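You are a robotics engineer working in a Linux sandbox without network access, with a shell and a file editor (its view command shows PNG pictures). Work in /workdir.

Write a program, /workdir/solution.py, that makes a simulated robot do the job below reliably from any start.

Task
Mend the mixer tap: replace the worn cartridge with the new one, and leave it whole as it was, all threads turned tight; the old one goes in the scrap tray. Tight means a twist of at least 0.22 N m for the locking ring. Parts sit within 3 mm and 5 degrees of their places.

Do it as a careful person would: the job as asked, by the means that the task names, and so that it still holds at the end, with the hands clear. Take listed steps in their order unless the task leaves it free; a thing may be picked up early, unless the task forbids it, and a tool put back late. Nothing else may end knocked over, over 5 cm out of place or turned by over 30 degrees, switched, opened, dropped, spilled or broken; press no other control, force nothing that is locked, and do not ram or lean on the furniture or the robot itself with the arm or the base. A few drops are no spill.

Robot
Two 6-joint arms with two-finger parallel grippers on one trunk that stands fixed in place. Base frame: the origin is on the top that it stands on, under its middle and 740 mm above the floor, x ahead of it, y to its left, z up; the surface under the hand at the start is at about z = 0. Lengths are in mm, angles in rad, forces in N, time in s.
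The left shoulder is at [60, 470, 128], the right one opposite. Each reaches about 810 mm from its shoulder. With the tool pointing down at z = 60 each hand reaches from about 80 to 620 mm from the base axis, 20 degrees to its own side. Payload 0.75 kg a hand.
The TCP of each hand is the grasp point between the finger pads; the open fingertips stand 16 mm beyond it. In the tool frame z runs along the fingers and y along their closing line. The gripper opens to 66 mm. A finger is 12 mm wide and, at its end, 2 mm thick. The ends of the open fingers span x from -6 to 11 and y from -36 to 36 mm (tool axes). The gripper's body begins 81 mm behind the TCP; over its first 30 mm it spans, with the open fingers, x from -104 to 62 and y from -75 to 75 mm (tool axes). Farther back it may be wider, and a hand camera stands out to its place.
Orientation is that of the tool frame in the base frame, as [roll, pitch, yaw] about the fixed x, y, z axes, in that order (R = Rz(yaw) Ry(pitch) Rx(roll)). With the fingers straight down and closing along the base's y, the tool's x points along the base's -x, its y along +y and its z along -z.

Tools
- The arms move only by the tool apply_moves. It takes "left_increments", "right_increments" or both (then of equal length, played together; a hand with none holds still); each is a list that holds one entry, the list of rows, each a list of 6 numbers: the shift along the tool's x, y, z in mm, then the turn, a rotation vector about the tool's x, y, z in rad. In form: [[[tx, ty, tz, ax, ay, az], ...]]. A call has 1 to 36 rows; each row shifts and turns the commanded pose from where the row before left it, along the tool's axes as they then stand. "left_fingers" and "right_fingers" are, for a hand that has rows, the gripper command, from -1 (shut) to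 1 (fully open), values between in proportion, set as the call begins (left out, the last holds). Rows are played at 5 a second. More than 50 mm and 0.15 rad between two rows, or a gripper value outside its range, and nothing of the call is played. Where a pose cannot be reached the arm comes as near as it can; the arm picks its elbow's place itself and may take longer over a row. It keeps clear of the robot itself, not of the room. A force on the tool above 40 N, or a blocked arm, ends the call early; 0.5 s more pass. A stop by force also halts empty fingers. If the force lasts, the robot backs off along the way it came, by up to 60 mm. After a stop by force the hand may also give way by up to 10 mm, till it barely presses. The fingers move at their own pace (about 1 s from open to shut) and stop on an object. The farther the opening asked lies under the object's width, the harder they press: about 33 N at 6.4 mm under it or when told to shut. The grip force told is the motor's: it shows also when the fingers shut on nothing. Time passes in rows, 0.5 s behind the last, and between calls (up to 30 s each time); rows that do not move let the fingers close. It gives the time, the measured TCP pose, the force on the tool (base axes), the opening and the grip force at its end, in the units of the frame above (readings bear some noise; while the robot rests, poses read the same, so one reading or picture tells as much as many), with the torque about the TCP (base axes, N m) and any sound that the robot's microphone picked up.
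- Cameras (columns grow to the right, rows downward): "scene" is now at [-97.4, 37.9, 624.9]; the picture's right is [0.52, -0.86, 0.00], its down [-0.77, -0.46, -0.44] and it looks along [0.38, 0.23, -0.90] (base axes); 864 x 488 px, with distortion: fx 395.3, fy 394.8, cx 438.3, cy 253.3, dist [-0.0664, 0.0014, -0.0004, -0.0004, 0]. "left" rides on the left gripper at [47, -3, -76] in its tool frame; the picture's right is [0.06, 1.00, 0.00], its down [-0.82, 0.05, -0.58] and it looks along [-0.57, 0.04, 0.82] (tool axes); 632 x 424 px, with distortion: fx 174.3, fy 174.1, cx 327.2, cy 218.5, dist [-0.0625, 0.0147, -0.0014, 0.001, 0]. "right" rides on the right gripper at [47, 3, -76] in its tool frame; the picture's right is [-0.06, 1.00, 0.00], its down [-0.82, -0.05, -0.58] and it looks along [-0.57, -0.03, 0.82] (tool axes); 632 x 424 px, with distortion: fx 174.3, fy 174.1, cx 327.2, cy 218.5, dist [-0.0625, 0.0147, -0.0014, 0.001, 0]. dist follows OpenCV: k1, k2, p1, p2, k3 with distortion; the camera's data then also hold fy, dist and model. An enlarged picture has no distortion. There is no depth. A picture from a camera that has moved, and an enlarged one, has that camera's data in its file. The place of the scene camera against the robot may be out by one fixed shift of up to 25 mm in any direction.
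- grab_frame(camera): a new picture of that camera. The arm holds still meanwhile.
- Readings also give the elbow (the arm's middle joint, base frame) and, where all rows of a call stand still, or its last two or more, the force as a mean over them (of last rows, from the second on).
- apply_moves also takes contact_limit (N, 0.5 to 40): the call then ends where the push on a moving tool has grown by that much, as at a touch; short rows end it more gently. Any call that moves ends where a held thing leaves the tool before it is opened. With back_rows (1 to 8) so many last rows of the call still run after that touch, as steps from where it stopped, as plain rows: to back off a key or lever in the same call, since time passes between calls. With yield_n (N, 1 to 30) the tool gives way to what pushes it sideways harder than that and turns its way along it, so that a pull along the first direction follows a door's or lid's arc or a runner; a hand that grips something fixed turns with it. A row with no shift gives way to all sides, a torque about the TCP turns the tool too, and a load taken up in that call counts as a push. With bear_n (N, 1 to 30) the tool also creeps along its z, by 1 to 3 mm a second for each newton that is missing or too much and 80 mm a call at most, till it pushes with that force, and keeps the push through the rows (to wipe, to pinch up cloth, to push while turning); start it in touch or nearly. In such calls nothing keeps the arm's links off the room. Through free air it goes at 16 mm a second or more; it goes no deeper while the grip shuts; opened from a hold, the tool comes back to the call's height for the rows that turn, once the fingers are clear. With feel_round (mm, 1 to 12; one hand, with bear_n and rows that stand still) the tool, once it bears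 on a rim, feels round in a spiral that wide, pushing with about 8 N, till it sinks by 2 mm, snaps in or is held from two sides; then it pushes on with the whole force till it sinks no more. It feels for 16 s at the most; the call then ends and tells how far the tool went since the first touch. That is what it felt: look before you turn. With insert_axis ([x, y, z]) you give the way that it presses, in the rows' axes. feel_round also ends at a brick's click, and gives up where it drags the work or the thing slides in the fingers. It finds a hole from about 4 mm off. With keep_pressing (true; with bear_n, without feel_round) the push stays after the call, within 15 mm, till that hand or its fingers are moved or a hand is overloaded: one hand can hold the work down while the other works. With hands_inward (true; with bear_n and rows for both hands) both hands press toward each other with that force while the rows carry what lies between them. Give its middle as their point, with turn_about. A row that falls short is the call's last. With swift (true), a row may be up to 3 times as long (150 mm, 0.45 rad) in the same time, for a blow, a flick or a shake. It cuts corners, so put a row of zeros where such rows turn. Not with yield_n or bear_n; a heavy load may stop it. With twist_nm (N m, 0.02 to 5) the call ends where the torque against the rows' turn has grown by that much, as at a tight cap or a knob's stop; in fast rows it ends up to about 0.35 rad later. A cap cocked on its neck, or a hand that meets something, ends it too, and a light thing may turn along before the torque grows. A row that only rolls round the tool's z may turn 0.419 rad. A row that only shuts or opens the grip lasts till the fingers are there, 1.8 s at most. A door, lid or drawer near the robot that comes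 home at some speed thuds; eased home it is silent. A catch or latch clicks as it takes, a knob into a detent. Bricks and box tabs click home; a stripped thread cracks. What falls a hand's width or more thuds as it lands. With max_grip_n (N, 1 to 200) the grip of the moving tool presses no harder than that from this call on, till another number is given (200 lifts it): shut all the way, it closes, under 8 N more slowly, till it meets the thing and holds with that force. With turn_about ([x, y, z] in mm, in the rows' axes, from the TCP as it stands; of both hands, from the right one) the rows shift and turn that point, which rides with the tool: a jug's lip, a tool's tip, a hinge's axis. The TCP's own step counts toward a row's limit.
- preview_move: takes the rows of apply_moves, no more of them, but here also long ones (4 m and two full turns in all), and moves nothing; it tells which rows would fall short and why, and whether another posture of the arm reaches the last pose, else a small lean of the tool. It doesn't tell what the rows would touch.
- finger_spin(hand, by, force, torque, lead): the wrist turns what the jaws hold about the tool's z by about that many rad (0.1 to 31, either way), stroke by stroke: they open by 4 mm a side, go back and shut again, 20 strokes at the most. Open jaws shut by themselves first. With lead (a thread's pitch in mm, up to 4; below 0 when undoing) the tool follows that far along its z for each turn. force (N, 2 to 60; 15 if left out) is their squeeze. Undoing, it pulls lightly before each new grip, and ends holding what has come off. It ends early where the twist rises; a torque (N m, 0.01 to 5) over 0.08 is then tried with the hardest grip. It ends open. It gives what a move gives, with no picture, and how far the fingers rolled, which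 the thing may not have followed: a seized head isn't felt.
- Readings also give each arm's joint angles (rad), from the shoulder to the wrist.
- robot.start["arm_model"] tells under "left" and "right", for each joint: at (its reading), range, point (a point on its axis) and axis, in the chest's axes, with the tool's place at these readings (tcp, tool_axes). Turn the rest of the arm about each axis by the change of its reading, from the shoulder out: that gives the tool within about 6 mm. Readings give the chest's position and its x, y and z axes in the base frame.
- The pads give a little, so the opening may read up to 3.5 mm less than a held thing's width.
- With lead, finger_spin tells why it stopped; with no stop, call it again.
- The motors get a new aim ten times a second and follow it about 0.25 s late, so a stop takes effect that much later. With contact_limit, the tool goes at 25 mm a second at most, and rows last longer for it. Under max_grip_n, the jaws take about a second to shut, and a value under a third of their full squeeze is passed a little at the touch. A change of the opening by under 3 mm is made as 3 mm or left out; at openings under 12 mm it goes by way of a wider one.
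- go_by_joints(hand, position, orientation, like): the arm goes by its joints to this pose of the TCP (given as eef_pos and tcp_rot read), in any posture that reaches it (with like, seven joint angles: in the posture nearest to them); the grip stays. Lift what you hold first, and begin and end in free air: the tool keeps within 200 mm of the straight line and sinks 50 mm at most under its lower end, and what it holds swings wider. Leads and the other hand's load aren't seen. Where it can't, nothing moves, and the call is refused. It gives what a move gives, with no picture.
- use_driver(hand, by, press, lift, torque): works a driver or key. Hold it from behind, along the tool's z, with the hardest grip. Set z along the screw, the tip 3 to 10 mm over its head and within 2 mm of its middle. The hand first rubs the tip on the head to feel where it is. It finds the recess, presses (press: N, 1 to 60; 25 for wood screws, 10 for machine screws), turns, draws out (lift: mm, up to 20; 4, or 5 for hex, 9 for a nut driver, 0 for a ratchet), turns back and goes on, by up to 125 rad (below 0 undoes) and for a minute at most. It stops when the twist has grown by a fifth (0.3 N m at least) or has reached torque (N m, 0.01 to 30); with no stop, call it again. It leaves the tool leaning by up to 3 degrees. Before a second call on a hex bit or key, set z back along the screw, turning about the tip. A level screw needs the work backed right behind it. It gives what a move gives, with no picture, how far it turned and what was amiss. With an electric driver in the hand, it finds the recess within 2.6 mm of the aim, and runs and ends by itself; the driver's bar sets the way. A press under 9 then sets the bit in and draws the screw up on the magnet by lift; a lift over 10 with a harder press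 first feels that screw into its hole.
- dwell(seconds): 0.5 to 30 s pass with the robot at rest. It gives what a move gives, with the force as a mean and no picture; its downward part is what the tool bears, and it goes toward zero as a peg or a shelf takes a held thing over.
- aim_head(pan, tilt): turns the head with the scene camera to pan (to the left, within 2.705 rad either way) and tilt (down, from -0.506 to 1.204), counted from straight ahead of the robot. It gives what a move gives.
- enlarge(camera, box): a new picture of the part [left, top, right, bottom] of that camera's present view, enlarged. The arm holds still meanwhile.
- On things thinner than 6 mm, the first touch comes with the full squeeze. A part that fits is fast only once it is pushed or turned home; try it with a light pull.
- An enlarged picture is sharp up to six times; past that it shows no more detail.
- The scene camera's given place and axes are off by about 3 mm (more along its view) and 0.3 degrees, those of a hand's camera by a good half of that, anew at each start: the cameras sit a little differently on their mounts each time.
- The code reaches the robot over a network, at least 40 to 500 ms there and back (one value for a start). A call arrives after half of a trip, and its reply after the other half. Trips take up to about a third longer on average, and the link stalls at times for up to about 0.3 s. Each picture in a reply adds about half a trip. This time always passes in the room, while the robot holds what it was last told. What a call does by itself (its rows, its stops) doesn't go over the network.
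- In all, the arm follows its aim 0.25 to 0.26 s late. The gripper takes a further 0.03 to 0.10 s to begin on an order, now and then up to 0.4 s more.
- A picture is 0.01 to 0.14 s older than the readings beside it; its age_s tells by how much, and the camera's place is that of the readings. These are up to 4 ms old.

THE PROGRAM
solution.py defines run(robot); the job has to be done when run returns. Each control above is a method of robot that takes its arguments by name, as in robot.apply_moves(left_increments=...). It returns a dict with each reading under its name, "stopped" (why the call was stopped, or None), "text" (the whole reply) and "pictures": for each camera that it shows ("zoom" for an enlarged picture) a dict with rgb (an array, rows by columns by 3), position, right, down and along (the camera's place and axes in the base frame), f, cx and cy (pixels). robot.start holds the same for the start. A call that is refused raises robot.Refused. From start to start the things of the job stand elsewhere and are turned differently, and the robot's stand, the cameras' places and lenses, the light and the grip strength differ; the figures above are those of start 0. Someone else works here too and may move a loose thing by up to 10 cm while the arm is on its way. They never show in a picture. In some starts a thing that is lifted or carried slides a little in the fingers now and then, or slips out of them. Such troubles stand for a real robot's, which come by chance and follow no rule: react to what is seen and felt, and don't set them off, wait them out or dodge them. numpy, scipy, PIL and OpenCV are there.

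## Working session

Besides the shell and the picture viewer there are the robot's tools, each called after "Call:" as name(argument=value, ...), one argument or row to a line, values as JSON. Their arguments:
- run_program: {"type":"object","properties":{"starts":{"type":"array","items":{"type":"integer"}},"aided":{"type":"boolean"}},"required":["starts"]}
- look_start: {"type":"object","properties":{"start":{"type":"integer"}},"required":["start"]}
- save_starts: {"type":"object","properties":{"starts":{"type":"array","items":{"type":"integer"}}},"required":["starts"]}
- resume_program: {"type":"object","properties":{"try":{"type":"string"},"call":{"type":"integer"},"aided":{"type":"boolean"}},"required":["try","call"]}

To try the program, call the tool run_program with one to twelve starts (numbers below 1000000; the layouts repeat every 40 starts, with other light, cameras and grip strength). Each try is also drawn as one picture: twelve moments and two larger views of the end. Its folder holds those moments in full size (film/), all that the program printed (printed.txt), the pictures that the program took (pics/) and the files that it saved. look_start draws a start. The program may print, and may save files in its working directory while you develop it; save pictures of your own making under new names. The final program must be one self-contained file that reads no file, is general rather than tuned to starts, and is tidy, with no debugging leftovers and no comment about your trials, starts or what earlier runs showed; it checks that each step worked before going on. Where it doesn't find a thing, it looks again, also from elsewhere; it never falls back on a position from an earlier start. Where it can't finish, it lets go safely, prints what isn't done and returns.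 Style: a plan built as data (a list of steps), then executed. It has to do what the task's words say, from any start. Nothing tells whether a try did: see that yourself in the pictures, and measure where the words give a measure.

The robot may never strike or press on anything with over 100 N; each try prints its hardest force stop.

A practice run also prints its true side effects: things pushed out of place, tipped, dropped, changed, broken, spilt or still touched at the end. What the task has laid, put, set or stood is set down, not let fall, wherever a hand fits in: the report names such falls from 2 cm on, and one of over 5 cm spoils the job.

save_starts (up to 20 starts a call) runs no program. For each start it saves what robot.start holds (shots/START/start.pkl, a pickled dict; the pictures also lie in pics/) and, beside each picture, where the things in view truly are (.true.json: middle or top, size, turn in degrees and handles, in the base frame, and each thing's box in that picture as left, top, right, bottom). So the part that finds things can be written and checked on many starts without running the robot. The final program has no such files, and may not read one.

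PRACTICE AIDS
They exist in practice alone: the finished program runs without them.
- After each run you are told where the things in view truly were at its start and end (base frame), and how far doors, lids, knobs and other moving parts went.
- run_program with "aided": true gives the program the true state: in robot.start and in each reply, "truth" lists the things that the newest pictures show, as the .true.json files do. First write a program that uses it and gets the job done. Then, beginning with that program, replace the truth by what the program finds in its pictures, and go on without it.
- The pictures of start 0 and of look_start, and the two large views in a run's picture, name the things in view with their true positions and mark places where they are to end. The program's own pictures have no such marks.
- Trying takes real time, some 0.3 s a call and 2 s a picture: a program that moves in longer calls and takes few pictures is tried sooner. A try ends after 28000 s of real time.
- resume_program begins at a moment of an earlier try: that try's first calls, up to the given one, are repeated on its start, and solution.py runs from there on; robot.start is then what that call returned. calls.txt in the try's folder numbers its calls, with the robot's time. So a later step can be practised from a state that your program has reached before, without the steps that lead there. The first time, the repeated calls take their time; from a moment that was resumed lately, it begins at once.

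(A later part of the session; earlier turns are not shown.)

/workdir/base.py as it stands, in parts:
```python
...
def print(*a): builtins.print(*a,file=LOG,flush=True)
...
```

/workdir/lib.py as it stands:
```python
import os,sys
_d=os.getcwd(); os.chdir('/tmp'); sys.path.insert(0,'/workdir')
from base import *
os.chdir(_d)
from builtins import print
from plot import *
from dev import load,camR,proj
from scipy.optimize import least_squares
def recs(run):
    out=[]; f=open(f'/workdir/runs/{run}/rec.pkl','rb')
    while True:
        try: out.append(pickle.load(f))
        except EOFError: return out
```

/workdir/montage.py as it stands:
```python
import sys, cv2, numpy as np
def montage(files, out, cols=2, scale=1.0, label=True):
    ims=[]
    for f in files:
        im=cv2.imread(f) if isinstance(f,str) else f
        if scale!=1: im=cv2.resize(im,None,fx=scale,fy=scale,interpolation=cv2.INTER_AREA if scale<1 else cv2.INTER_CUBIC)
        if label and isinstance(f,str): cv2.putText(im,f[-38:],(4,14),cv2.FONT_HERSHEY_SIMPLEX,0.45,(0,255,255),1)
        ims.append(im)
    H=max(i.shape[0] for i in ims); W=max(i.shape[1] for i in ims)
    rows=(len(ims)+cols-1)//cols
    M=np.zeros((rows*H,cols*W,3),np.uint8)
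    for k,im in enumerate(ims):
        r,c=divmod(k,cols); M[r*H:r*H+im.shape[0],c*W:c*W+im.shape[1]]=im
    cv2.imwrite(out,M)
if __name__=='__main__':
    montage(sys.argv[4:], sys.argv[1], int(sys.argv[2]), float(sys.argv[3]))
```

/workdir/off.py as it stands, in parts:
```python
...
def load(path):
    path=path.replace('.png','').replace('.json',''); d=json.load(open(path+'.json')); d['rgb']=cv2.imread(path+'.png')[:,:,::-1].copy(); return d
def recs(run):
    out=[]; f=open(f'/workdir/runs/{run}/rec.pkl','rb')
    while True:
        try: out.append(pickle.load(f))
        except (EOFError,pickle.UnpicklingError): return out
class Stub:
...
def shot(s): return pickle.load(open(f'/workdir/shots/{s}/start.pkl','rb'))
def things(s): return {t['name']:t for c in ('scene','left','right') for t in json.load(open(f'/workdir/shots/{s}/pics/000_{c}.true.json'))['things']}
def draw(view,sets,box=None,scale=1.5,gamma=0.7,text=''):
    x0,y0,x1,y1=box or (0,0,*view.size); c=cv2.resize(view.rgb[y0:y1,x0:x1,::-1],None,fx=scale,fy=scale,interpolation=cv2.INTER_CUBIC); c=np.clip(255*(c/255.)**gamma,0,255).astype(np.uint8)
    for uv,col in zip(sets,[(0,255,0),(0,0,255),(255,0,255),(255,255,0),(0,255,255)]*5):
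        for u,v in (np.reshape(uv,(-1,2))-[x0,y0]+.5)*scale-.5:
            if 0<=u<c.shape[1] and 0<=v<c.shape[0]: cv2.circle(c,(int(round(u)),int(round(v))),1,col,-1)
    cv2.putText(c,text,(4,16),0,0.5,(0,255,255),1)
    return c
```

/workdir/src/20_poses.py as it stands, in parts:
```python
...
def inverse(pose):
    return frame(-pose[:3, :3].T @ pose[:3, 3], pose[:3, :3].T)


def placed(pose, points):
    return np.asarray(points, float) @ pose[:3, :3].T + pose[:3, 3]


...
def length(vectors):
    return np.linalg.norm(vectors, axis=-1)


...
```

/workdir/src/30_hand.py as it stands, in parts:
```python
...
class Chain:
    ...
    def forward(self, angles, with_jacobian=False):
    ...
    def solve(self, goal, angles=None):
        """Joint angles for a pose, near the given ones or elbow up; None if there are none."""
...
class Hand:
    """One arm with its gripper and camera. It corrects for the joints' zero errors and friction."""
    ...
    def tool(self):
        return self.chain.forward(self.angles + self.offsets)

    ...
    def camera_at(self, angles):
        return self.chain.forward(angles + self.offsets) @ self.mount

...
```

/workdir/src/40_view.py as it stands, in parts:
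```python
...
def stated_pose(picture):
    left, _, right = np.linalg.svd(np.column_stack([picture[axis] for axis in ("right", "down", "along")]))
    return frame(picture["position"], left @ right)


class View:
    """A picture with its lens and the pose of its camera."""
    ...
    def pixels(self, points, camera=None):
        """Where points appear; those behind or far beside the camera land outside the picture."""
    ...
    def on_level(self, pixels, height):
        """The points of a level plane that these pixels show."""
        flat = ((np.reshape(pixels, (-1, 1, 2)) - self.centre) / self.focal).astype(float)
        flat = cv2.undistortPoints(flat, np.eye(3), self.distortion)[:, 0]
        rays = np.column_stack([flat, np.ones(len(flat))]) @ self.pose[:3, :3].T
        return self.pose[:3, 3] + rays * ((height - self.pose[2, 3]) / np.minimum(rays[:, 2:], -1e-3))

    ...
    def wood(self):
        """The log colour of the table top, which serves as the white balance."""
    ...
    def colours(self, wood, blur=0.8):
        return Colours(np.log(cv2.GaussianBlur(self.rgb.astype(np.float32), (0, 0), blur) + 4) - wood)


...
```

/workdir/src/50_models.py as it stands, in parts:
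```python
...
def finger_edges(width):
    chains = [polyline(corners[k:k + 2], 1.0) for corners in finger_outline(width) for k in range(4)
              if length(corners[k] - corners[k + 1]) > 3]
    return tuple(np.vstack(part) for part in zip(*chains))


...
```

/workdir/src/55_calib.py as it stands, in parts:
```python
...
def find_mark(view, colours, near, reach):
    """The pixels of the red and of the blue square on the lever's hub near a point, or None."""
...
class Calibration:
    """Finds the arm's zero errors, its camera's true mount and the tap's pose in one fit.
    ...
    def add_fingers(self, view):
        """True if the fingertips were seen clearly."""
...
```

```bash
cd /workdir && ls runs runs/013_start1 runs/013_start1/pics | head -120; cat ba.py ba2.py an5.py
```

```text
runs:
002_start0
003_start0
004_start1
005_start1
006_start10
007_start1
008_start1
009_start1
010_start1
011_start1
012_start1
013_start0
013_start1
013_start12
013_start4

runs/013_start1:
calls.txt
film
film.png
log.txt
pics
printed.txt
rec.pkl
solution.py

runs/013_start1/pics:
000_left.json
000_left.png
000_right.json
000_right.png
000_scene.json
000_scene.png
006_left.json
006_left.png
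007_zoom.json
007_zoom.png
010_left.json
010_left.png
011_zoom.json
011_zoom.png
015_left.json
015_left.png
016_zoom.json
016_zoom.png
021_left.json
021_left.png
022_zoom.json
022_zoom.png
054_left.json
054_left.png
055_zoom.json
055_zoom.png
059_left.json
059_left.png
061_zoom.json
061_zoom.png
064_left.json
064_left.png
065_zoom.json
065_zoom.png
070_left.json
070_left.png
071_zoom.json
071_zoom.png
076_left.json
076_left.png
077_zoom.json
077_zoom.png
082_left.json
082_left.png
083_zoom.json
083_zoom.png
088_left.json
088_left.png
089_zoom.json
089_zoom.png
122_left.json
122_left.png
123_zoom.json
123_zoom.png
128_left.json
128_left.png
129_zoom.json
129_zoom.png
133_left.json
133_left.png
134_zoom.json
134_zoom.png
138_left.json
138_left.png
139_zoom.json
139_zoom.png
143_left.json
143_left.png
144_zoom.json
144_zoom.png
149_left.json
149_left.png
150_zoom.json
150_zoom.png
154_left.json
154_left.png
155_zoom.json
155_zoom.png
187_left.json
187_left.png
188_zoom.json
188_zoom.png
191_left.json
191_left.png
192_zoom.json
192_zoom.png
197_left.json
197_left.png
198_zoom.json
198_zoom.png
202_left.json
202_left.png
from lib import *
from scipy.sparse import lil_matrix
import itertools
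run=sys.argv[1]
D=recs(run); k=Kin(D[0][2],'left'); T=truth(D[0][2]); c=np.array(T['locking ring']['centre'])
files=sorted(f for f in __import__('glob').glob(f'runs/{run}/pics/*.png') if '000_' not in f)
views=[]; fi=0; last=None
for name,kw,r,note in D:
    if name=='apply_moves': last=r
    if name in('grab_frame','enlarge'):
        pic=load(files[fi]); fi+=1
        if name=='grab_frame': views.append(dict(r=last,pics=[pic]))
        else: views[-1]['pics'].append(pic)
views=views[:22]
for v in views:
    v['pics']=v['pics'][:2]; r=v['r']; v['p']=np.array(r['left_eef_pos']); v['R']=rpy(r['left_tcp_rot']); v['q']=k.ik(v['p'],v['R'],np.array(r['left_joint angles'])[J6])
    v['cR']=camR(v['pics'][0]); v['ct']=v['pics'][0]['position']
def ray(pic,uv):
    uv=np.asarray(uv,float).reshape(-1,1,2); K=np.array([[pic['f'],0,pic['cx']],[0,pic.get('fy',pic['f']),pic['cy']],[0,0,1]])
    if 'dist' in pic: xy=cv2.undistortPointsIter(uv,K,np.array(pic['dist'],float),None,None,(3,50,1e-9))[:,0]
    else: xy=(uv[:,0]-K[:2,2])/pic['f']
    d=np.c_[xy,np.ones(len(xy))]; return d/np.linalg.norm(d,axis=1)[:,None]
sift=cv2.SIFT_create(1500,contrastThreshold=0.012)
def pose(v,x): 
    Q=rv(x[:3]*np.pi/180); return Q@v['cR'], v['p']+x[3:]+Q@(v['ct']-v['p'])
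def feats(v,x,j):
    pic=v['pics'][j]; z,s,n=((0,1.2,900),(40,0.5,420))[j]
    g=(np.arange(n)-n/2)*s; X,Y=np.meshgrid(g+c[0]*(1 if j else 0)+(0 if j else 280),g+c[1]+(0 if j else 80)); P=np.c_[X.ravel(),Y.ravel(),np.full(X.size,z)]
    R,t=pose(v,x); Q=(P-t)@R; ok=(Q[:,2]>0.42*np.linalg.norm(Q,axis=1))&(np.linalg.norm(Q,axis=1)<3*(t[2]-z)); uv=proj(pic,P,R,t); uv[~ok]=-9
    im=cv2.remap(pic['rgb'],uv[:,0].reshape(n,n).astype('f'),uv[:,1].reshape(n,n).astype('f'),cv2.INTER_CUBIC)
    gray=cv2.cvtColor(im,cv2.COLOR_RGB2GRAY); m=(cv2.blur(gray,(9,9))>(45 if j==0 else 12)).astype(np.uint8)
    if j==0: m=cv2.erode(m,np.ones((15,15)))
    else: m&=((abs(X-c[0])<85)&(abs(Y-c[1])<95))
    kp,de=sift.detectAndCompute(gray,m)
    if de is None: return np.zeros((0,2)),np.zeros((0,3)),np.zeros((0,128),'f'),np.zeros(0)
    xy=np.array([q.pt for q in kp])*s+[X[0,0],Y[0,0]]; d=np.c_[xy,np.full(len(xy),z)]-t; d=d/np.linalg.norm(d,axis=1)[:,None]@R
    return xy,d,de,np.array([q.angle for q in kp])
def marker(v,x):
    pic=v['pics'][1]; u=proj(pic,[c[0],c[1],191],*pose(v,x))[0]
    im=pic['rgb'].astype('f'); r,g,b=im[...,0],im[...,1],im[...,2]; yy,xx=np.indices(r.shape); near=np.hypot(xx-u[0],yy-u[1])<70
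    red=(r>2.1*g)&(r>2.1*b)&(abs(g-b)<15)&(r>60)&near; n,l,st,ce=cv2.connectedComponentsWithStats(red.astype(np.uint8))
    for i in range(1,n):
        blue=(b>1.3*r)&(b>60)&(np.hypot(xx-ce[i][0],yy-ce[i][1])<14)
        if 8<st[i,4]<300 and 0.3<blue.sum()/st[i,4]<3: return ray(pic,(ce[i]+[xx[blue].mean(),yy[blue].mean()])/2)[0]
X=np.zeros((22,6))
for it,gate in enumerate((60,12)):
    F=[[feats(v,x,j) for j in (0,1)] for v,x in zip(views,X)]; M=[marker(v,x) for v,x in zip(views,X)]
    pairs=[]
    for a,b in itertools.combinations(range(22),2):
        for j in (0,1):
            A,B=F[a][j],F[b][j]
            if min(len(A[0]),len(B[0]))<8: continue
            d2=2*512**2-2*A[2]@B[2].T; d2[np.linalg.norm(A[0][:,None]-B[0][None],axis=2)>gate]=1e9; d2[abs((A[3][:,None]-B[3][None]+180)%360-180)>20]=1e9
            i2=d2.argmin(1); ok=(d2.argmin(0)[i2]==np.arange(len(i2)))&(d2.min(1)<230**2); i1=np.nonzero(ok)[0]; i2=i2[ok]
            if len(i1)<8: continue
            H,inl=cv2.findHomography(A[0][i1],B[0][i2],cv2.RANSAC,(2.0,0.8)[j])
            if inl is None or inl.sum()<(9,12)[j]: continue
            inl=inl[:,0]>0; pairs.append((a,b,j,A[1][i1[inl]][:30],B[1][i2[inl]][:30]))
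    ia=np.concatenate([[p[0]]*len(p[3]) for p in pairs]); ib=np.concatenate([[p[1]]*len(p[3]) for p in pairs]); jj=np.concatenate([[p[2]]*len(p[3]) for p in pairs]); da=np.vstack([p[3] for p in pairs]); db=np.vstack([p[4] for p in pairs])
    mi=[i for i in range(22) if M[i] is not None]
    def core(R,t,zm):
        z=jj*40.; ra=np.einsum('nij,nj->ni',R[ia],da); rb=np.einsum('nij,nj->ni',R[ib],db)
        pa=t[ia]+ra*((z-t[ia,2])/ra[:,2])[:,None]; pb=t[ib]+rb*((z-t[ib,2])/rb[:,2])[:,None]
        e=(pa-pb)[:,:2]/np.where(jj,0.4,1.5)[:,None]*(200/(t[ia,2]+t[ib,2]-2*z)*2)[:,None]
        em=[np.cross(R[i]@M[i],np.array([c[0],c[1],zm])-t[i])*10 for i in mi]
        return np.r_[e.ravel(),np.ravel(em)]
    def res(x):
        P=[pose(v,y) for v,y in zip(views,x[1:].reshape(-1,6))]
        return np.r_[core(np.array([p[0] for p in P]),np.array([p[1] for p in P]),x[0]),(x[1:].reshape(-1,6)/[3,3,3,8,8,8]).ravel()*.5,(x[0]-191)*3]
    s=least_squares(res,np.r_[191,X.ravel()],loss='soft_l1',max_nfev=25); X=s.x[1:].reshape(-1,6)
    print(len(pairs),np.bincount(jj),len(mi),'zm',s.x[0],'med',np.median(abs(s.fun)))
cov=np.sqrt(np.diag(np.linalg.inv(s.jac.T@s.jac)))[1:].reshape(-1,6)
for v,x,m,sd in zip(views,X,M,cov): print(np.round(v['p']),v['q'],x,m is not None,sd[:2])
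pickle.dump(dict(views=[{k_:v[k_] for k_ in('p','R','q','cR','ct')} for v in views],X=X,M=M,ia=ia,ib=ib,jj=jj,da=da,db=db,c=c,start=D[0][2]),open(f'/tmp/ba_{run}.pkl','wb'))
from lib import *
for run in ('013_start0','013_start1','013_start4','013_start12'):
    B=pickle.load(open(f'/tmp/ba_{run}.pkl','rb')); globals().update(B); k=Kin(start,'left')
    mi=[i for i in range(22) if M[i] is not None]
    def core(R,t,zm,cc):
        z=jj*40.; ra=np.einsum('nij,nj->ni',R[ia],da); rb=np.einsum('nij,nj->ni',R[ib],db)
        pa=t[ia]+ra*((z-t[ia,2])/ra[:,2])[:,None]; pb=t[ib]+rb*((z-t[ib,2])/rb[:,2])[:,None]
        e=(pa-pb)[:,:2]/np.where(jj,0.4,1.5)[:,None]*(200/(t[ia,2]+t[ib,2]-2*z)*2)[:,None]
        em=[np.cross(R[i]@M[i],np.array([cc[0],cc[1],zm])-t[i])*10 for i in mi]
        return e.ravel(),np.ravel(em)
    def grav(q):
        J=k.fk(q)[2]; p,R,_=k.fk(q); w=p-R[:,2]*110
        Jw=J[:3]+np.cross(J[3:].T,w-p).T
        return -Jw[2]/400
    G=[grav(v['q']) for v in views]
    def poses(x,mode):
        Rs=[];ts=[];E=[]
        for v,g in zip(views,G):
            dq=np.radians(x[:6]); 
            if mode&1: dq=dq+np.radians([0,x[15],x[16],x[17],x[18],0])*g
            p,R,_=k.fk(v['q']+dq)
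            if mode&2: p=p+R@x[19:22]
            if mode&4: p=p+x[22:25]
            cR=v['R'].T@v['cR']; ct=v['R'].T@(v['ct']-v['p'])
            Rs.append(R@rv(np.radians(x[6:9]))@cR); ts.append(p+R@(ct+x[9:12])); E.append(np.r_[np.degrees(lg(R@v['R'].T)),p-v['p']])
        return np.array(Rs),np.array(ts),np.array(E)
    for mode in (0,1,5):
        def res(x):
            R,t,_=poses(x,mode); return np.r_[np.concatenate(core(R,t,191+x[14],c[:2]+x[12:14])),x/np.array([3]*6+[.2]*3+[2]*3+[.05,.05,2]+[2]*4+[20]*6)]
        s=least_squares(res,np.zeros(25),loss='soft_l1',max_nfev=40); x=s.x; R,t,E=poses(x,mode); e,em=core(R,t,191+x[14],c[:2]+x[12:14])
        print(run,mode,'cost',round(s.cost),'med',np.median(abs(e)).round(2),'marker rms',(em.std()/10).round(2),'dq',x[:6],'mount',x[6:12],'zm',x[14].round(1),'sag',x[15:19],x[22:25]); print('      tcp err mean',E.mean(0),'sd',E.std(0))
from off import *
# finger silhouette model from the zooms and the start pictures
items=[]
for run in ('013_start0','013_start1','013_start4','013_start12'):
    D=recs(run); st=D[0][2]; h=Hand(Stub(st),'left'); h.width=D[-3][2]['left_gripper_width']
    items.append((View(load(sorted(glob.glob(f'runs/{run}/pics/*zoom.png'))[-1]),None),h.stated_mount,h.width,'left',1))
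for s in range(20):
    st=shot(s)
    for side in ('left','right'):
        h=Hand(Stub(st),side); items.append((View(st['pictures'][side],None),h.stated_mount,h.width,side,0))
def model(m,w):
    xa,xb,z,ux,uy,vx,dy=m; P=[];T=[]
    for s in (1,-1):
        h=w/2+dy; A=np.array([xa,h,z]); B=np.array([xb,h,z]); O=np.array([xa,h+2,z])
        for c in ([O+[ux*22,uy*22,-22],O],[A,B],[B,B+[vx*30,0,-30]]):
            s_=np.linspace(.12,.88,14)[:,None]; p=c[0]+(c[1]-c[0])*s_; t=np.tile(unit(c[1]-c[0]),(14,1))
            P.append(p*[1,s,1]); T.append(t*[1,s,1]*s)
    return np.vstack(P),np.vstack(T)
m=np.array([7,-4,16,0.3,0.5,-0.3,0]); X=np.zeros((len(items),3))
def cam(M,x): return frame(x)@M
for it,reach in enumerate((7,5,3,2,1.2,1.2)):
    E=[]
    for (v,M,w,side,zoom),x in zip(items,X):
        g=np.log(v.rgb.astype('f').mean(2)+20); E.append(Edges(v,cam(M,x),*model(m,w),[g],reach*v.focal[0]/174,0.15,True))
    def res(y):
        r=[]
        for e,(v,M,w,side,zoom),x in zip(E,items,y[7:].reshape(-1,3)):
            e.points=model(y[:7],w)[0][e.found]; r+=[e.misses(cam(M,x))*(2 if zoom else 3),x/1.7]
        return np.concatenate(r+[[(y[2]-16)*30,y[6]*30]])
    from scipy.sparse import lil_matrix
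    n=[e.found.sum()+3 for e in E]; S=lil_matrix((sum(n)+2,7+X.size)); S[:,:7]=1
    for i,a in enumerate(np.cumsum([0]+n[:-1])): S[a:a+n[i],7+3*i:10+3*i]=1
    s=least_squares(res,np.r_[m,X.ravel()],loss='soft_l1',jac_sparsity=S,max_nfev=15); m=s.x[:7]; X=s.x[7:].reshape(-1,3); print(m,np.mean(n),np.median(abs(s.fun)))
print(X[:4]); print(X[[4,6,12,28]]); print('mean',X[4::2].mean(0),X[5::2].mean(0),'sd',X[4:].std(0))
montage([draw(v,[v.pixels(model(m,w)[0],cam(M,x))],None if z else (200,130,460,300),1 if z else 2.43) for (v,M,w,side,z),x in list(zip(items,X))[:9]],'v/a.png',3)
```

```bash
cd /workdir && ls /tmp/ba_* ; timeout 500 python3 ba2.py; timeout 70 python3 an5.py
```

```text
/tmp/ba_013_start0.pkl
/tmp/ba_013_start1.pkl
/tmp/ba_013_start12.pkl
/tmp/ba_013_start4.pkl
013_start0 0 cost 12653 med 0.56 marker rms 0.14 dq [ 0.8   0.03 -0.14  0.09 -1.56  1.09] mount [ 0.04 -0.06 -0.52 -1.5   0.69 -2.24] zm -1.6 sag [0. 0. 0. 0.] [0. 0. 0.]
      tcp err mean [-1.53 -0.49  0.29 -1.91 -7.02  0.55] sd [0.2  0.4  0.13 1.66 0.57 0.34]
013_start0 1 cost 12511 med 0.54 marker rms 0.16 dq [ 0.78 -0.1   0.13  0.1  -1.49  1.47] mount [ 0.03 -0.01 -0.13 -1.58  1.07 -1.77] zm -1.5 sag [ 0.05 -0.39  0.95  0.49] [0. 0. 0.]
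      tcp err mean [-1.58 -0.5   0.69 -1.98 -6.7   1.15] sd [0.22 0.42 0.13 1.58 0.57 0.38]
013_start0 5 cost 12405 med 0.54 marker rms 0.15 dq [ 3.69  0.28  0.14  0.1  -1.64  1.35] mount [ 0.02 -0.04 -0.28 -1.46  0.81  1.15] zm -1.2 sag [-0.18 -0.45  1.95  1.87] [22.52 16.23  4.52]
      tcp err mean [-1.57 -0.45 -2.35  7.14  3.58  4.75] sd [0.2  0.42 0.15 3.39 4.58 0.4 ]
013_start1 0 cost 5264 med 0.65 marker rms 0.14 dq [ 1.56 -0.19 -0.03 -2.39 -1.83  5.12] mount [ 0.1   0.12  0.91  0.84 -1.42 -1.9 ] zm -1.2 sag [0. 0. 0. 0.] [0. 0. 0.]
      tcp err mean [ 0.17 -2.96  3.58  2.22 -5.87  1.62] sd [0.98 0.47 0.53 2.67 2.52 1.13]
013_start1 1 cost 4465 med 0.55 marker rms 0.15 dq [ 1.58 -0.32  0.35 -2.36 -1.97  4.11] mount [ 0.21  0.07 -0.03  1.21 -1.11 -2.24] zm -1.2 sag [ 0.11 -0.38 -0.21 -1.6 ] [0. 0. 0.]
      tcp err mean [ 0.12 -2.98  2.55  2.09 -6.13  1.26] sd [0.93 0.39 0.53 2.66 2.58 1.11]
013_start1 5 cost 4401 med 0.54 marker rms 0.14 dq [ 1.26 -0.19  0.17 -2.37 -1.96  4.16] mount [ 0.2   0.07 -0.01  1.25 -1.22 -0.25] zm -1.1 sag [ 0.07 -0.24  0.57 -0.71] [-2.19  0.67  2.35]
      tcp err mean [ 0.17 -2.96  2.92  1.7  -4.14  3.29] sd [0.93 0.39 0.53 2.13 2.54 1.06]
013_start4 0 cost 8988 med 0.48 marker rms 0.22 dq [ -0.61  -0.29   0.03   2.94  -1.2  -20.52] mount [ -0.23   0.03 -20.93  -6.62 -16.78   1.36] zm -1.3 sag [0. 0. 0. 0.] [0. 0. 0.]
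      tcp err mean [ -2.86   2.49 -20.    -5.33  -5.28   1.53] sd [2.13 2.26 0.5  1.19 1.09 1.28]
013_start4 1 cost 8876 med 0.49 marker rms 0.21 dq [ -0.52   0.12  -0.56   2.92  -1.29 -15.04] mount [ -0.21   0.05 -15.44  -4.87 -12.71  -1.03] zm -1.1 sag [-0.15  0.69 -1.52 -1.83] [0. 0. 0.]
      tcp err mean [ -2.57   2.48 -14.65  -5.35  -6.53   0.46] sd [1.62 1.69 0.42 1.34 1.09 1.27]
013_start4 5 cost 8704 med 0.49 marker rms 0.17 dq [ 12.63   0.32  -0.15   2.91  -1.46 -10.06] mount [ -0.2    0.08 -10.45  -3.86  -8.92   1.31] zm -1.2 sag [-0.22  0.27 -0.45 -0.  ] [117.5   17.22   4.44]
      tcp err mean [ -2.07   2.71 -22.86  45.78  -1.65   3.56] sd [ 1.2   1.13  0.38 11.71 12.85  1.27]
013_start12 0 cost 9646 med 0.55 marker rms 9.14 dq [-1.42  0.19  0.16  0.87  1.77 -2.66] mount [-0.04  0.    0.44 -0.01  1.67 -1.94] zm -1.2 sag [0. 0. 0. 0.] [0. 0. 0.]
      tcp err mean [ 0.85  2.06 -1.17 -0.14  8.61 -1.77] sd [0.46 0.17 0.17 2.24 1.33 0.62]
013_start12 1 cost 8748 med 0.47 marker rms 9.17 dq [-1.31  0.2   1.19  0.83  1.86 -3.02] mount [-0.04 -0.03  0.06  0.53  1.43 -1.95] zm -0.8 sag [ 0.08 -1.67 -2.02  0.42] [0. 0. 0.]
      tcp err mean [ 0.85  2.01 -1.64 -0.16  7.83 -1.29] sd [0.47 0.18 0.17 2.04 1.21 0.54]
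013_start12 5 cost 8705 med 0.47 marker rms 9.18 dq [-3.18  0.29  1.05  0.83  1.84 -3.02] mount [-0.04 -0.04  0.05  0.57  1.41 -0.93] zm -0.8 sag [ 0.04 -1.51 -1.62  0.72] [-9.6   0.74  1.21]
      tcp err mean [ 0.83  2.03  0.23 -1.42 16.4  -0.28] sd [0.47 0.18 0.17 4.33 2.92 0.56]
[ 8.26 -1.14 16.    0.23  0.27 -0.15  0.01] 81.75 0.6693121469421877
[ 8.35 -1.2  16.01  0.22  0.36 -0.17 -0.13] 86.31818181818181 0.36742788371887675
[ 8.25 -1.37 16.    0.22  0.39 -0.17  0.  ] 84.77272727272727 0.3546105234922648
[ 8.27 -1.35 16.    0.22  0.39 -0.17 -0.  ] 84.11363636363636 0.3497831096128956
[ 8.28 -1.35 16.    0.21  0.4  -0.17 -0.01] 83.52272727272727 0.3593711580801662
[ 8.29 -1.35 16.    0.21  0.41 -0.17 -0.01] 83.54545454545455 0.3601441987056137
[[-0.49 -0.62 -1.95]
 [ 0.21 -1.57  0.03]
 [-2.63  0.62  0.85]
 [ 2.4   1.98  0.17]]
[[-0.7  -0.39 -1.71]
 [ 0.03 -1.34  0.97]
 [-2.8   0.86  1.35]
 [ 2.06  2.2   1.22]]
mean [0.02 0.54 0.01] [ 0.07  0.19 -0.82] sd [1.46 1.36 1.98]
```

```bash
cd /workdir && cat > an8.py <<'EOF'
from off import *
import time
run=sys.argv[1]; s=int(run.split('start')[1])
D=recs(run); st=D[0][2]; st['pictures']=shot(s)['pictures']; h=Hand(Stub(st),'left'); h.width=D[-3][2]['left_gripper_width']
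T=things(s); c=np.array(T['locking ring']['centre']); ty=np.radians(T['locking ring']['yaw'])+np.pi
cal=Calibration(h)
files=sorted(f for f in glob.glob(f'runs/{run}/pics/*.png') if '000_' not in f)
views=[]; fi=0
for name,kw,r,note in D:
    if name=='apply_moves': last=r
    if name in('grab_frame','enlarge'):
        if name=='enlarge': views.append((load(files[fi]),np.array(last['left_joint angles'])[JOINTS]))
        fi+=1
def mk(pic,q):
    v=View(pic,None); v.angles=h.chain.solve(stated_pose(pic)@inverse(h.stated_mount),q); v.pose=h.camera_at(v.angles); return v
print(cal.add_fingers(mk(*views[-1])),cal.values[5:8],h.width)
B=pickle.load(open(f'/tmp/ba_{run}.pkl','rb'))
V=[mk(*v) for v in views[:22]]
for v,m in zip(V,B['M']): print(h.chain.forward(v.angles)[:3,3],v.angles,m is not None, v.focal[0])
EOF
python3 an8.py 013_start1; python3 - <<'EOF'
import sys; sys.path.insert(0,'/workdir')
from off import *
for k in range(15):
    rd,pic=pickle.load(open(f'/workdir/runs/005_start1/obs{k:02d}.pkl','rb')); print(k,rd['left_eef_pos'],np.array(rd['left_joint angles'])[JOINTS],pic['f'],pic.get('age_s'))
print(things(1))
EOF
```

```text
True [ 0.28 -1.25 -0.04] 65.5
[249.02 241.89 287.67] [ 0.88 -0.13  1.52 -0.    1.84 -1.22] True 467.8
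[252.58 242.96 279.12] [ 0.77 -0.26  1.69  0.14  1.62 -1.3 ] True 421.8
[228.45 244.24 176.96] [ 0.95 -0.15  1.92 -0.03  1.5  -1.57] True 273.1
[279.73 348.39 274.57] [ 0.55 -0.35  1.78 -0.06  1.71 -1.69] True 477.4
[309.24 347.61 197.08] [ 0.45 -0.27  1.96  0.01  1.44 -1.83] True 395.5
[403.01 268.62 246.88] [ 0.53  0.13  1.34  0.01  1.67 -1.94] True 467.2
[228.94 129.84 267.56] [ 1.11  0.08  1.35  0.    1.72 -1.95] True 460.6
[286.15 404.62 189.27] [ 0.16 -0.33  2.05  0.14  1.53 -2.  ] True 472.1
[370.11 316.44 128.74] [ 0.34  0.04  1.87  0.22  1.29 -2.03] False 399.9
[366.48 233.39 125.99] [ 0.65  0.13  1.75  0.01  1.25 -2.04] False 289.6
[319.02 107.18 146.61] [ 0.95  0.31  1.43  0.    1.39 -2.08] False 282.6
[400.65 307.68 187.45] [ 0.44  0.08  1.62  0.01  1.46 -2.11] False 411.0
[333.87 102.87 281.09] [ 0.97  0.27  1.05 -0.1   1.67 -2.15] True 506.2
[389.75 275.88 113.55] [ 0.57  0.15  1.77 -0.07  1.23 -2.2 ] False 263.1
[303.4  135.77 296.67] [ 0.86  0.39  0.81  0.2   2.13 -2.21] True 534.0
[357.26  68.75 203.99] [ 0.93  0.56  0.84  0.    1.78 -2.31] True 426.8
[277.99  21.61 139.62] [ 1.12  0.53  1.09  0.    1.54 -2.36] False 264.6
[407.49  94.52 224.48] [ 0.84  0.47  0.93 -0.03  1.61 -2.49] True 416.2
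[296.57  20.41 259.22] [ 1.09  0.77  0.25  0.    2.12 -2.5 ] True 446.2
[443.35 149.6  194.44] [ 0.75  0.52  0.94 -0.14  1.68 -2.52] False 409.0
[359.66 133.42 155.58] [ 0.84  0.34  1.35  0.01  1.47 -2.54] False 334.0
[356.59  88.67 209.3 ] [ 0.91  0.47  0.97  0.    1.72 -2.56] True 406.7
0 [130.1, 126.7, 295.4] [ 1.37  0.    1.34 -0.01  1.81 -0.19] 400.6 0.041
1 [129.9, 127.6, 294.8] [ 1.37  0.    1.35 -0.01  1.81  1.37] 400.6 0.042
2 [129.3, 128.4, 295.7] [ 1.37 -0.    1.35 -0.    1.81 -1.77] 400.6 0.03
3 [130.5, 128.1, 235.7] [ 1.37 -0.03  1.58 -0.01  1.6  -1.77] 400.6 0.023
4 [130.3, 127.8, 235.4] [ 1.37 -0.03  1.58 -0.01  1.6  -0.99] 400.6 0.024
5 [130.2, 128.0, 235.5] [ 1.37 -0.03  1.58 -0.01  1.6  -0.2 ] 400.6 0.014
6 [130.2, 128.2, 235.8] [ 1.37 -0.03  1.58 -0.01  1.6   0.58] 400.6 0.037
7 [130.2, 128.5, 236.1] [ 1.37 -0.03  1.58 -0.01  1.6   1.37] 400.6 0.017
8 [129.9, 128.7, 236.3] [ 1.37 -0.03  1.58 -0.01  1.6   2.15] 400.6 0.017
9 [129.7, 128.8, 236.4] [ 1.37 -0.03  1.58 -0.    1.6  -0.2 ] 400.6 0.033
10 [149.0, 131.8, 238.7] [ 1.32 -0.03  1.57 -0.    1.6  -0.26] 400.6 0.019
11 [131.4, 127.9, 238.6] [ 1.37 -0.03  1.57 -0.    1.6  -0.21] 400.6 0.022
12 [128.8, 146.7, 236.9] [ 1.36 -0.09  1.64 -0.    1.6  -0.21] 400.6 0.044
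13 [129.6, 133.2, 241.0] [ 1.37 -0.05  1.59 -0.    1.6  -0.2 ] 400.6 0.02
14 [130.1, 113.0, 241.2] [ 1.38  0.01  1.51 -0.    1.61 -0.19] 400.6 0.039
{'new cartridge': {'name': 'new cartridge', 'centre': [260.0, -45.0, 34.0], 'size': [35.0, 41.0, 68.0], 'yaw': 21.0, 'tilt': 0, 'foot_top_z': [0.0, 68.0], 'box': [528, 84, 586, 110]}, 'locking ring': {'name': 'locking ring', 'centre': [130.0, 130.0, 141.0], 'size': [52.0, 52.0, 24.0], 'yaw': 90.0, 'tilt': 0, 'foot_top_z': [129.0, 153.0]}, 'tap lever': {'name': 'tap lever', 'centre': [130.0, 92.0, 177.0], 'size': [121.0, 45.0, 45.0], 'yaw': 90.0, 'tilt': 0, 'foot_top_z': [155.0, 200.0]}, 'tray': {'name': 'tray', 'top': [115.0, -262.0, 4.0], 'size': [134.0, 94.0], 'yaw': 89.0}, 'shelf stud box': {'name': 'shelf stud box', 'centre': [340.0, -520.0, 14.0], 'size': [65.0, 42.0, 28.0], 'yaw': 8.0, 'tilt': 0, 'foot_top_z': [0.0, 28.0], 'box': [290, 130, 317, 167]}, 'scrap tray': {'name': 'scrap tray', 'centre': [115.0, -262.0, 13.0], 'size': [140.0, 100.0, 25.0], 'yaw': 89.0, 'tilt': 0, 'foot_top_z': [0.0, 25.0], 'box': [408, -48, 535, 36]}}
```

```bash
cd /workdir && cat > an9.py <<'EOF'
from off import *
D=recs('013_start1'); st=D[0][2]; st['pictures']=shot(1)['pictures']; h=Hand(Stub(st),'left'); h.width=65.5
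cal=Calibration(h)
def mk(pic,q):
    v=View(pic,None); v.angles=h.chain.solve(stated_pose(pic)@inverse(h.stated_mount),q); v.pose=h.camera_at(v.angles); return v
v=View(load(sorted(glob.glob('runs/013_start1/pics/*zoom.png'))[-1]),None); print(cal.add_fingers(v),cal.values[5:8],np.degrees(cal.values[8:11]))
print(h.stated_mount)
h.offsets=np.radians([0,-0.2,-0.05,-2.3,-1.7,4.2])
ims=[]
for k in range(15):
    rd,pic=pickle.load(open(f'runs/005_start1/obs{k:02d}.pkl','rb')); q=np.array(rd['left_joint angles'])[JOINTS]; v=mk(pic,q)
    m=find_mark(v,v.colours(v.wood()),np.array([130,130,190]),55)
    g=v.on_level(m,190); tool=h.chain.forward(v.angles+h.offsets)
    print(k,q[5],(v.angles-q)*1000,g.mean(0),length(g[0]-g[1]).round(2),placed(inverse(tool),g.mean(0)),tool[:3,3],np.array(rd['left_eef_pos'])-h.chain.forward(v.angles)[:3,3])
    if k in (3,5,8): ims.append(draw(v,[v.pixels(finger_edges(rd['left_gripper_width'])[0],h.mount),m],scale=1.3))
montage(ims,'v/a.png',2)
EOF
python3 an9.py
```

```text
True [ 0.28 -1.25 -0.04] [-0.02 -0.15 -0.03]
[[  0.06  -0.82  -0.57  47.37]
 [  1.     0.05   0.03  -3.77]
 [  0.    -0.57   0.82 -76.01]
 [  0.     0.     0.     1.  ]]
0 -0.194 [-0.17  6.45 -5.36  1.41 -1.59  1.4 ] [139.17 132.01 190.  ] 5.52 [ 12.84  -3.6  106.76] [138.76 120.88 297.01] [0.1  2.06 0.11]
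1 1.367 [ 0.87 -0.81  2.35 -0.78 -0.04  1.1 ] [138.7  133.53 190.  ] 5.56 [  4.21  11.31 106.11] [138.37 123.78 296.35] [0.28 0.05 0.18]
2 -1.772 [ 5.79  5.18 -5.44  2.33 -0.07  7.2 ] [137.63 131.74 190.  ] 5.68 [ -1.88 -10.64 107.3 ] [135.85 122.56 297.44] [ 2.19  2.01 -0.08]
3 -1.772 [ 5.21  4.52 -3.99  3.38  1.28  6.84] [137.82 131.63 190.  ] 5.68 [-0.52 -9.96 47.32] [136.9  122.26 237.44] [ 2.57  1.77 -0.04]
4 -0.988 [ 2.62  4.69 -5.82  1.97  0.89  3.7 ] [138.81 131.7  190.  ] 5.59 [ 7.4  -8.14 47.17] [137.92 121.51 237.34] [ 1.37  2.24 -0.22]
5 -0.201 [ 0.4   4.9  -5.51  0.43 -0.33  0.76] [139.5 132.3 190. ] 5.46 [11.04 -1.02 47.1 ] [139.02 122.12 237.3 ] [ 0.17  1.86 -0.06]
6 0.579 [-0.56  1.29 -2.5  -0.42 -1.43  0.33] [139.4  133.21 190.  ] 5.48 [ 8.69  6.37 47.46] [139.38 123.43 237.67] [-0.19  0.77 -0.12]
7 1.37 [ 0.95 -0.27  1.15 -1.58 -0.58  0.87] [138.75 133.66 190.  ] 5.52 [ 1.83  9.76 47.64] [138.84 124.7  237.83] [ 0.33 -0.21  0.02]
8 2.154 [ 3.46 -2.18  2.68 -0.66  1.04  3.42] [137.69 133.71 190.  ] 5.53 [-5.27  7.56 47.86] [137.57 125.36 238.02] [ 1.29 -0.7   0.  ]
9 -0.201 [ 1.56  3.53 -4.37  0.96 -1.72  1.28] [139.39 132.46 190.  ] 5.45 [10.33 -0.7  47.98] [138.62 123.08 238.18] [ 0.08  1.71 -0.05]
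10 -0.257 [ 0.76  4.56 -4.58  0.87 -0.85  1.43] [139.37 132.42 190.  ] 5.49 [  8.6  -20.15  49.23] [157.69 126.4  240.31] [0.51 1.9  0.16]
11 -0.206 [ 0.67  4.06 -4.66  0.61 -1.22  1.  ] [139.35 132.28 190.  ] 5.42 [11.65 -2.29 49.86] [140.11 122.04 240.21] [0.3  1.9  0.16]
12 -0.209 [-0.66  4.19 -2.64  0.58 -2.09 -0.02] [139.56 132.65 190.  ] 5.44 [-7.79 -1.22 48.38] [138.02 141.13 238.25] [-0.19  1.65  0.28]
13 -0.204 [ 1.76  4.17 -4.23  1.41 -1.95  1.  ] [139.06 132.53 190.  ] 5.36 [ 6.98 -1.33 52.46] [138.32 127.3  242.68] [0.28 1.93 0.12]
14 -0.194 [-0.25  3.62 -4.12  1.18 -0.15 -0.13] [139.59 132.33 190.  ] 5.52 [26.87 -0.08 52.25] [139.08 107.13 243.08] [-0.01  1.83 -0.02]
```

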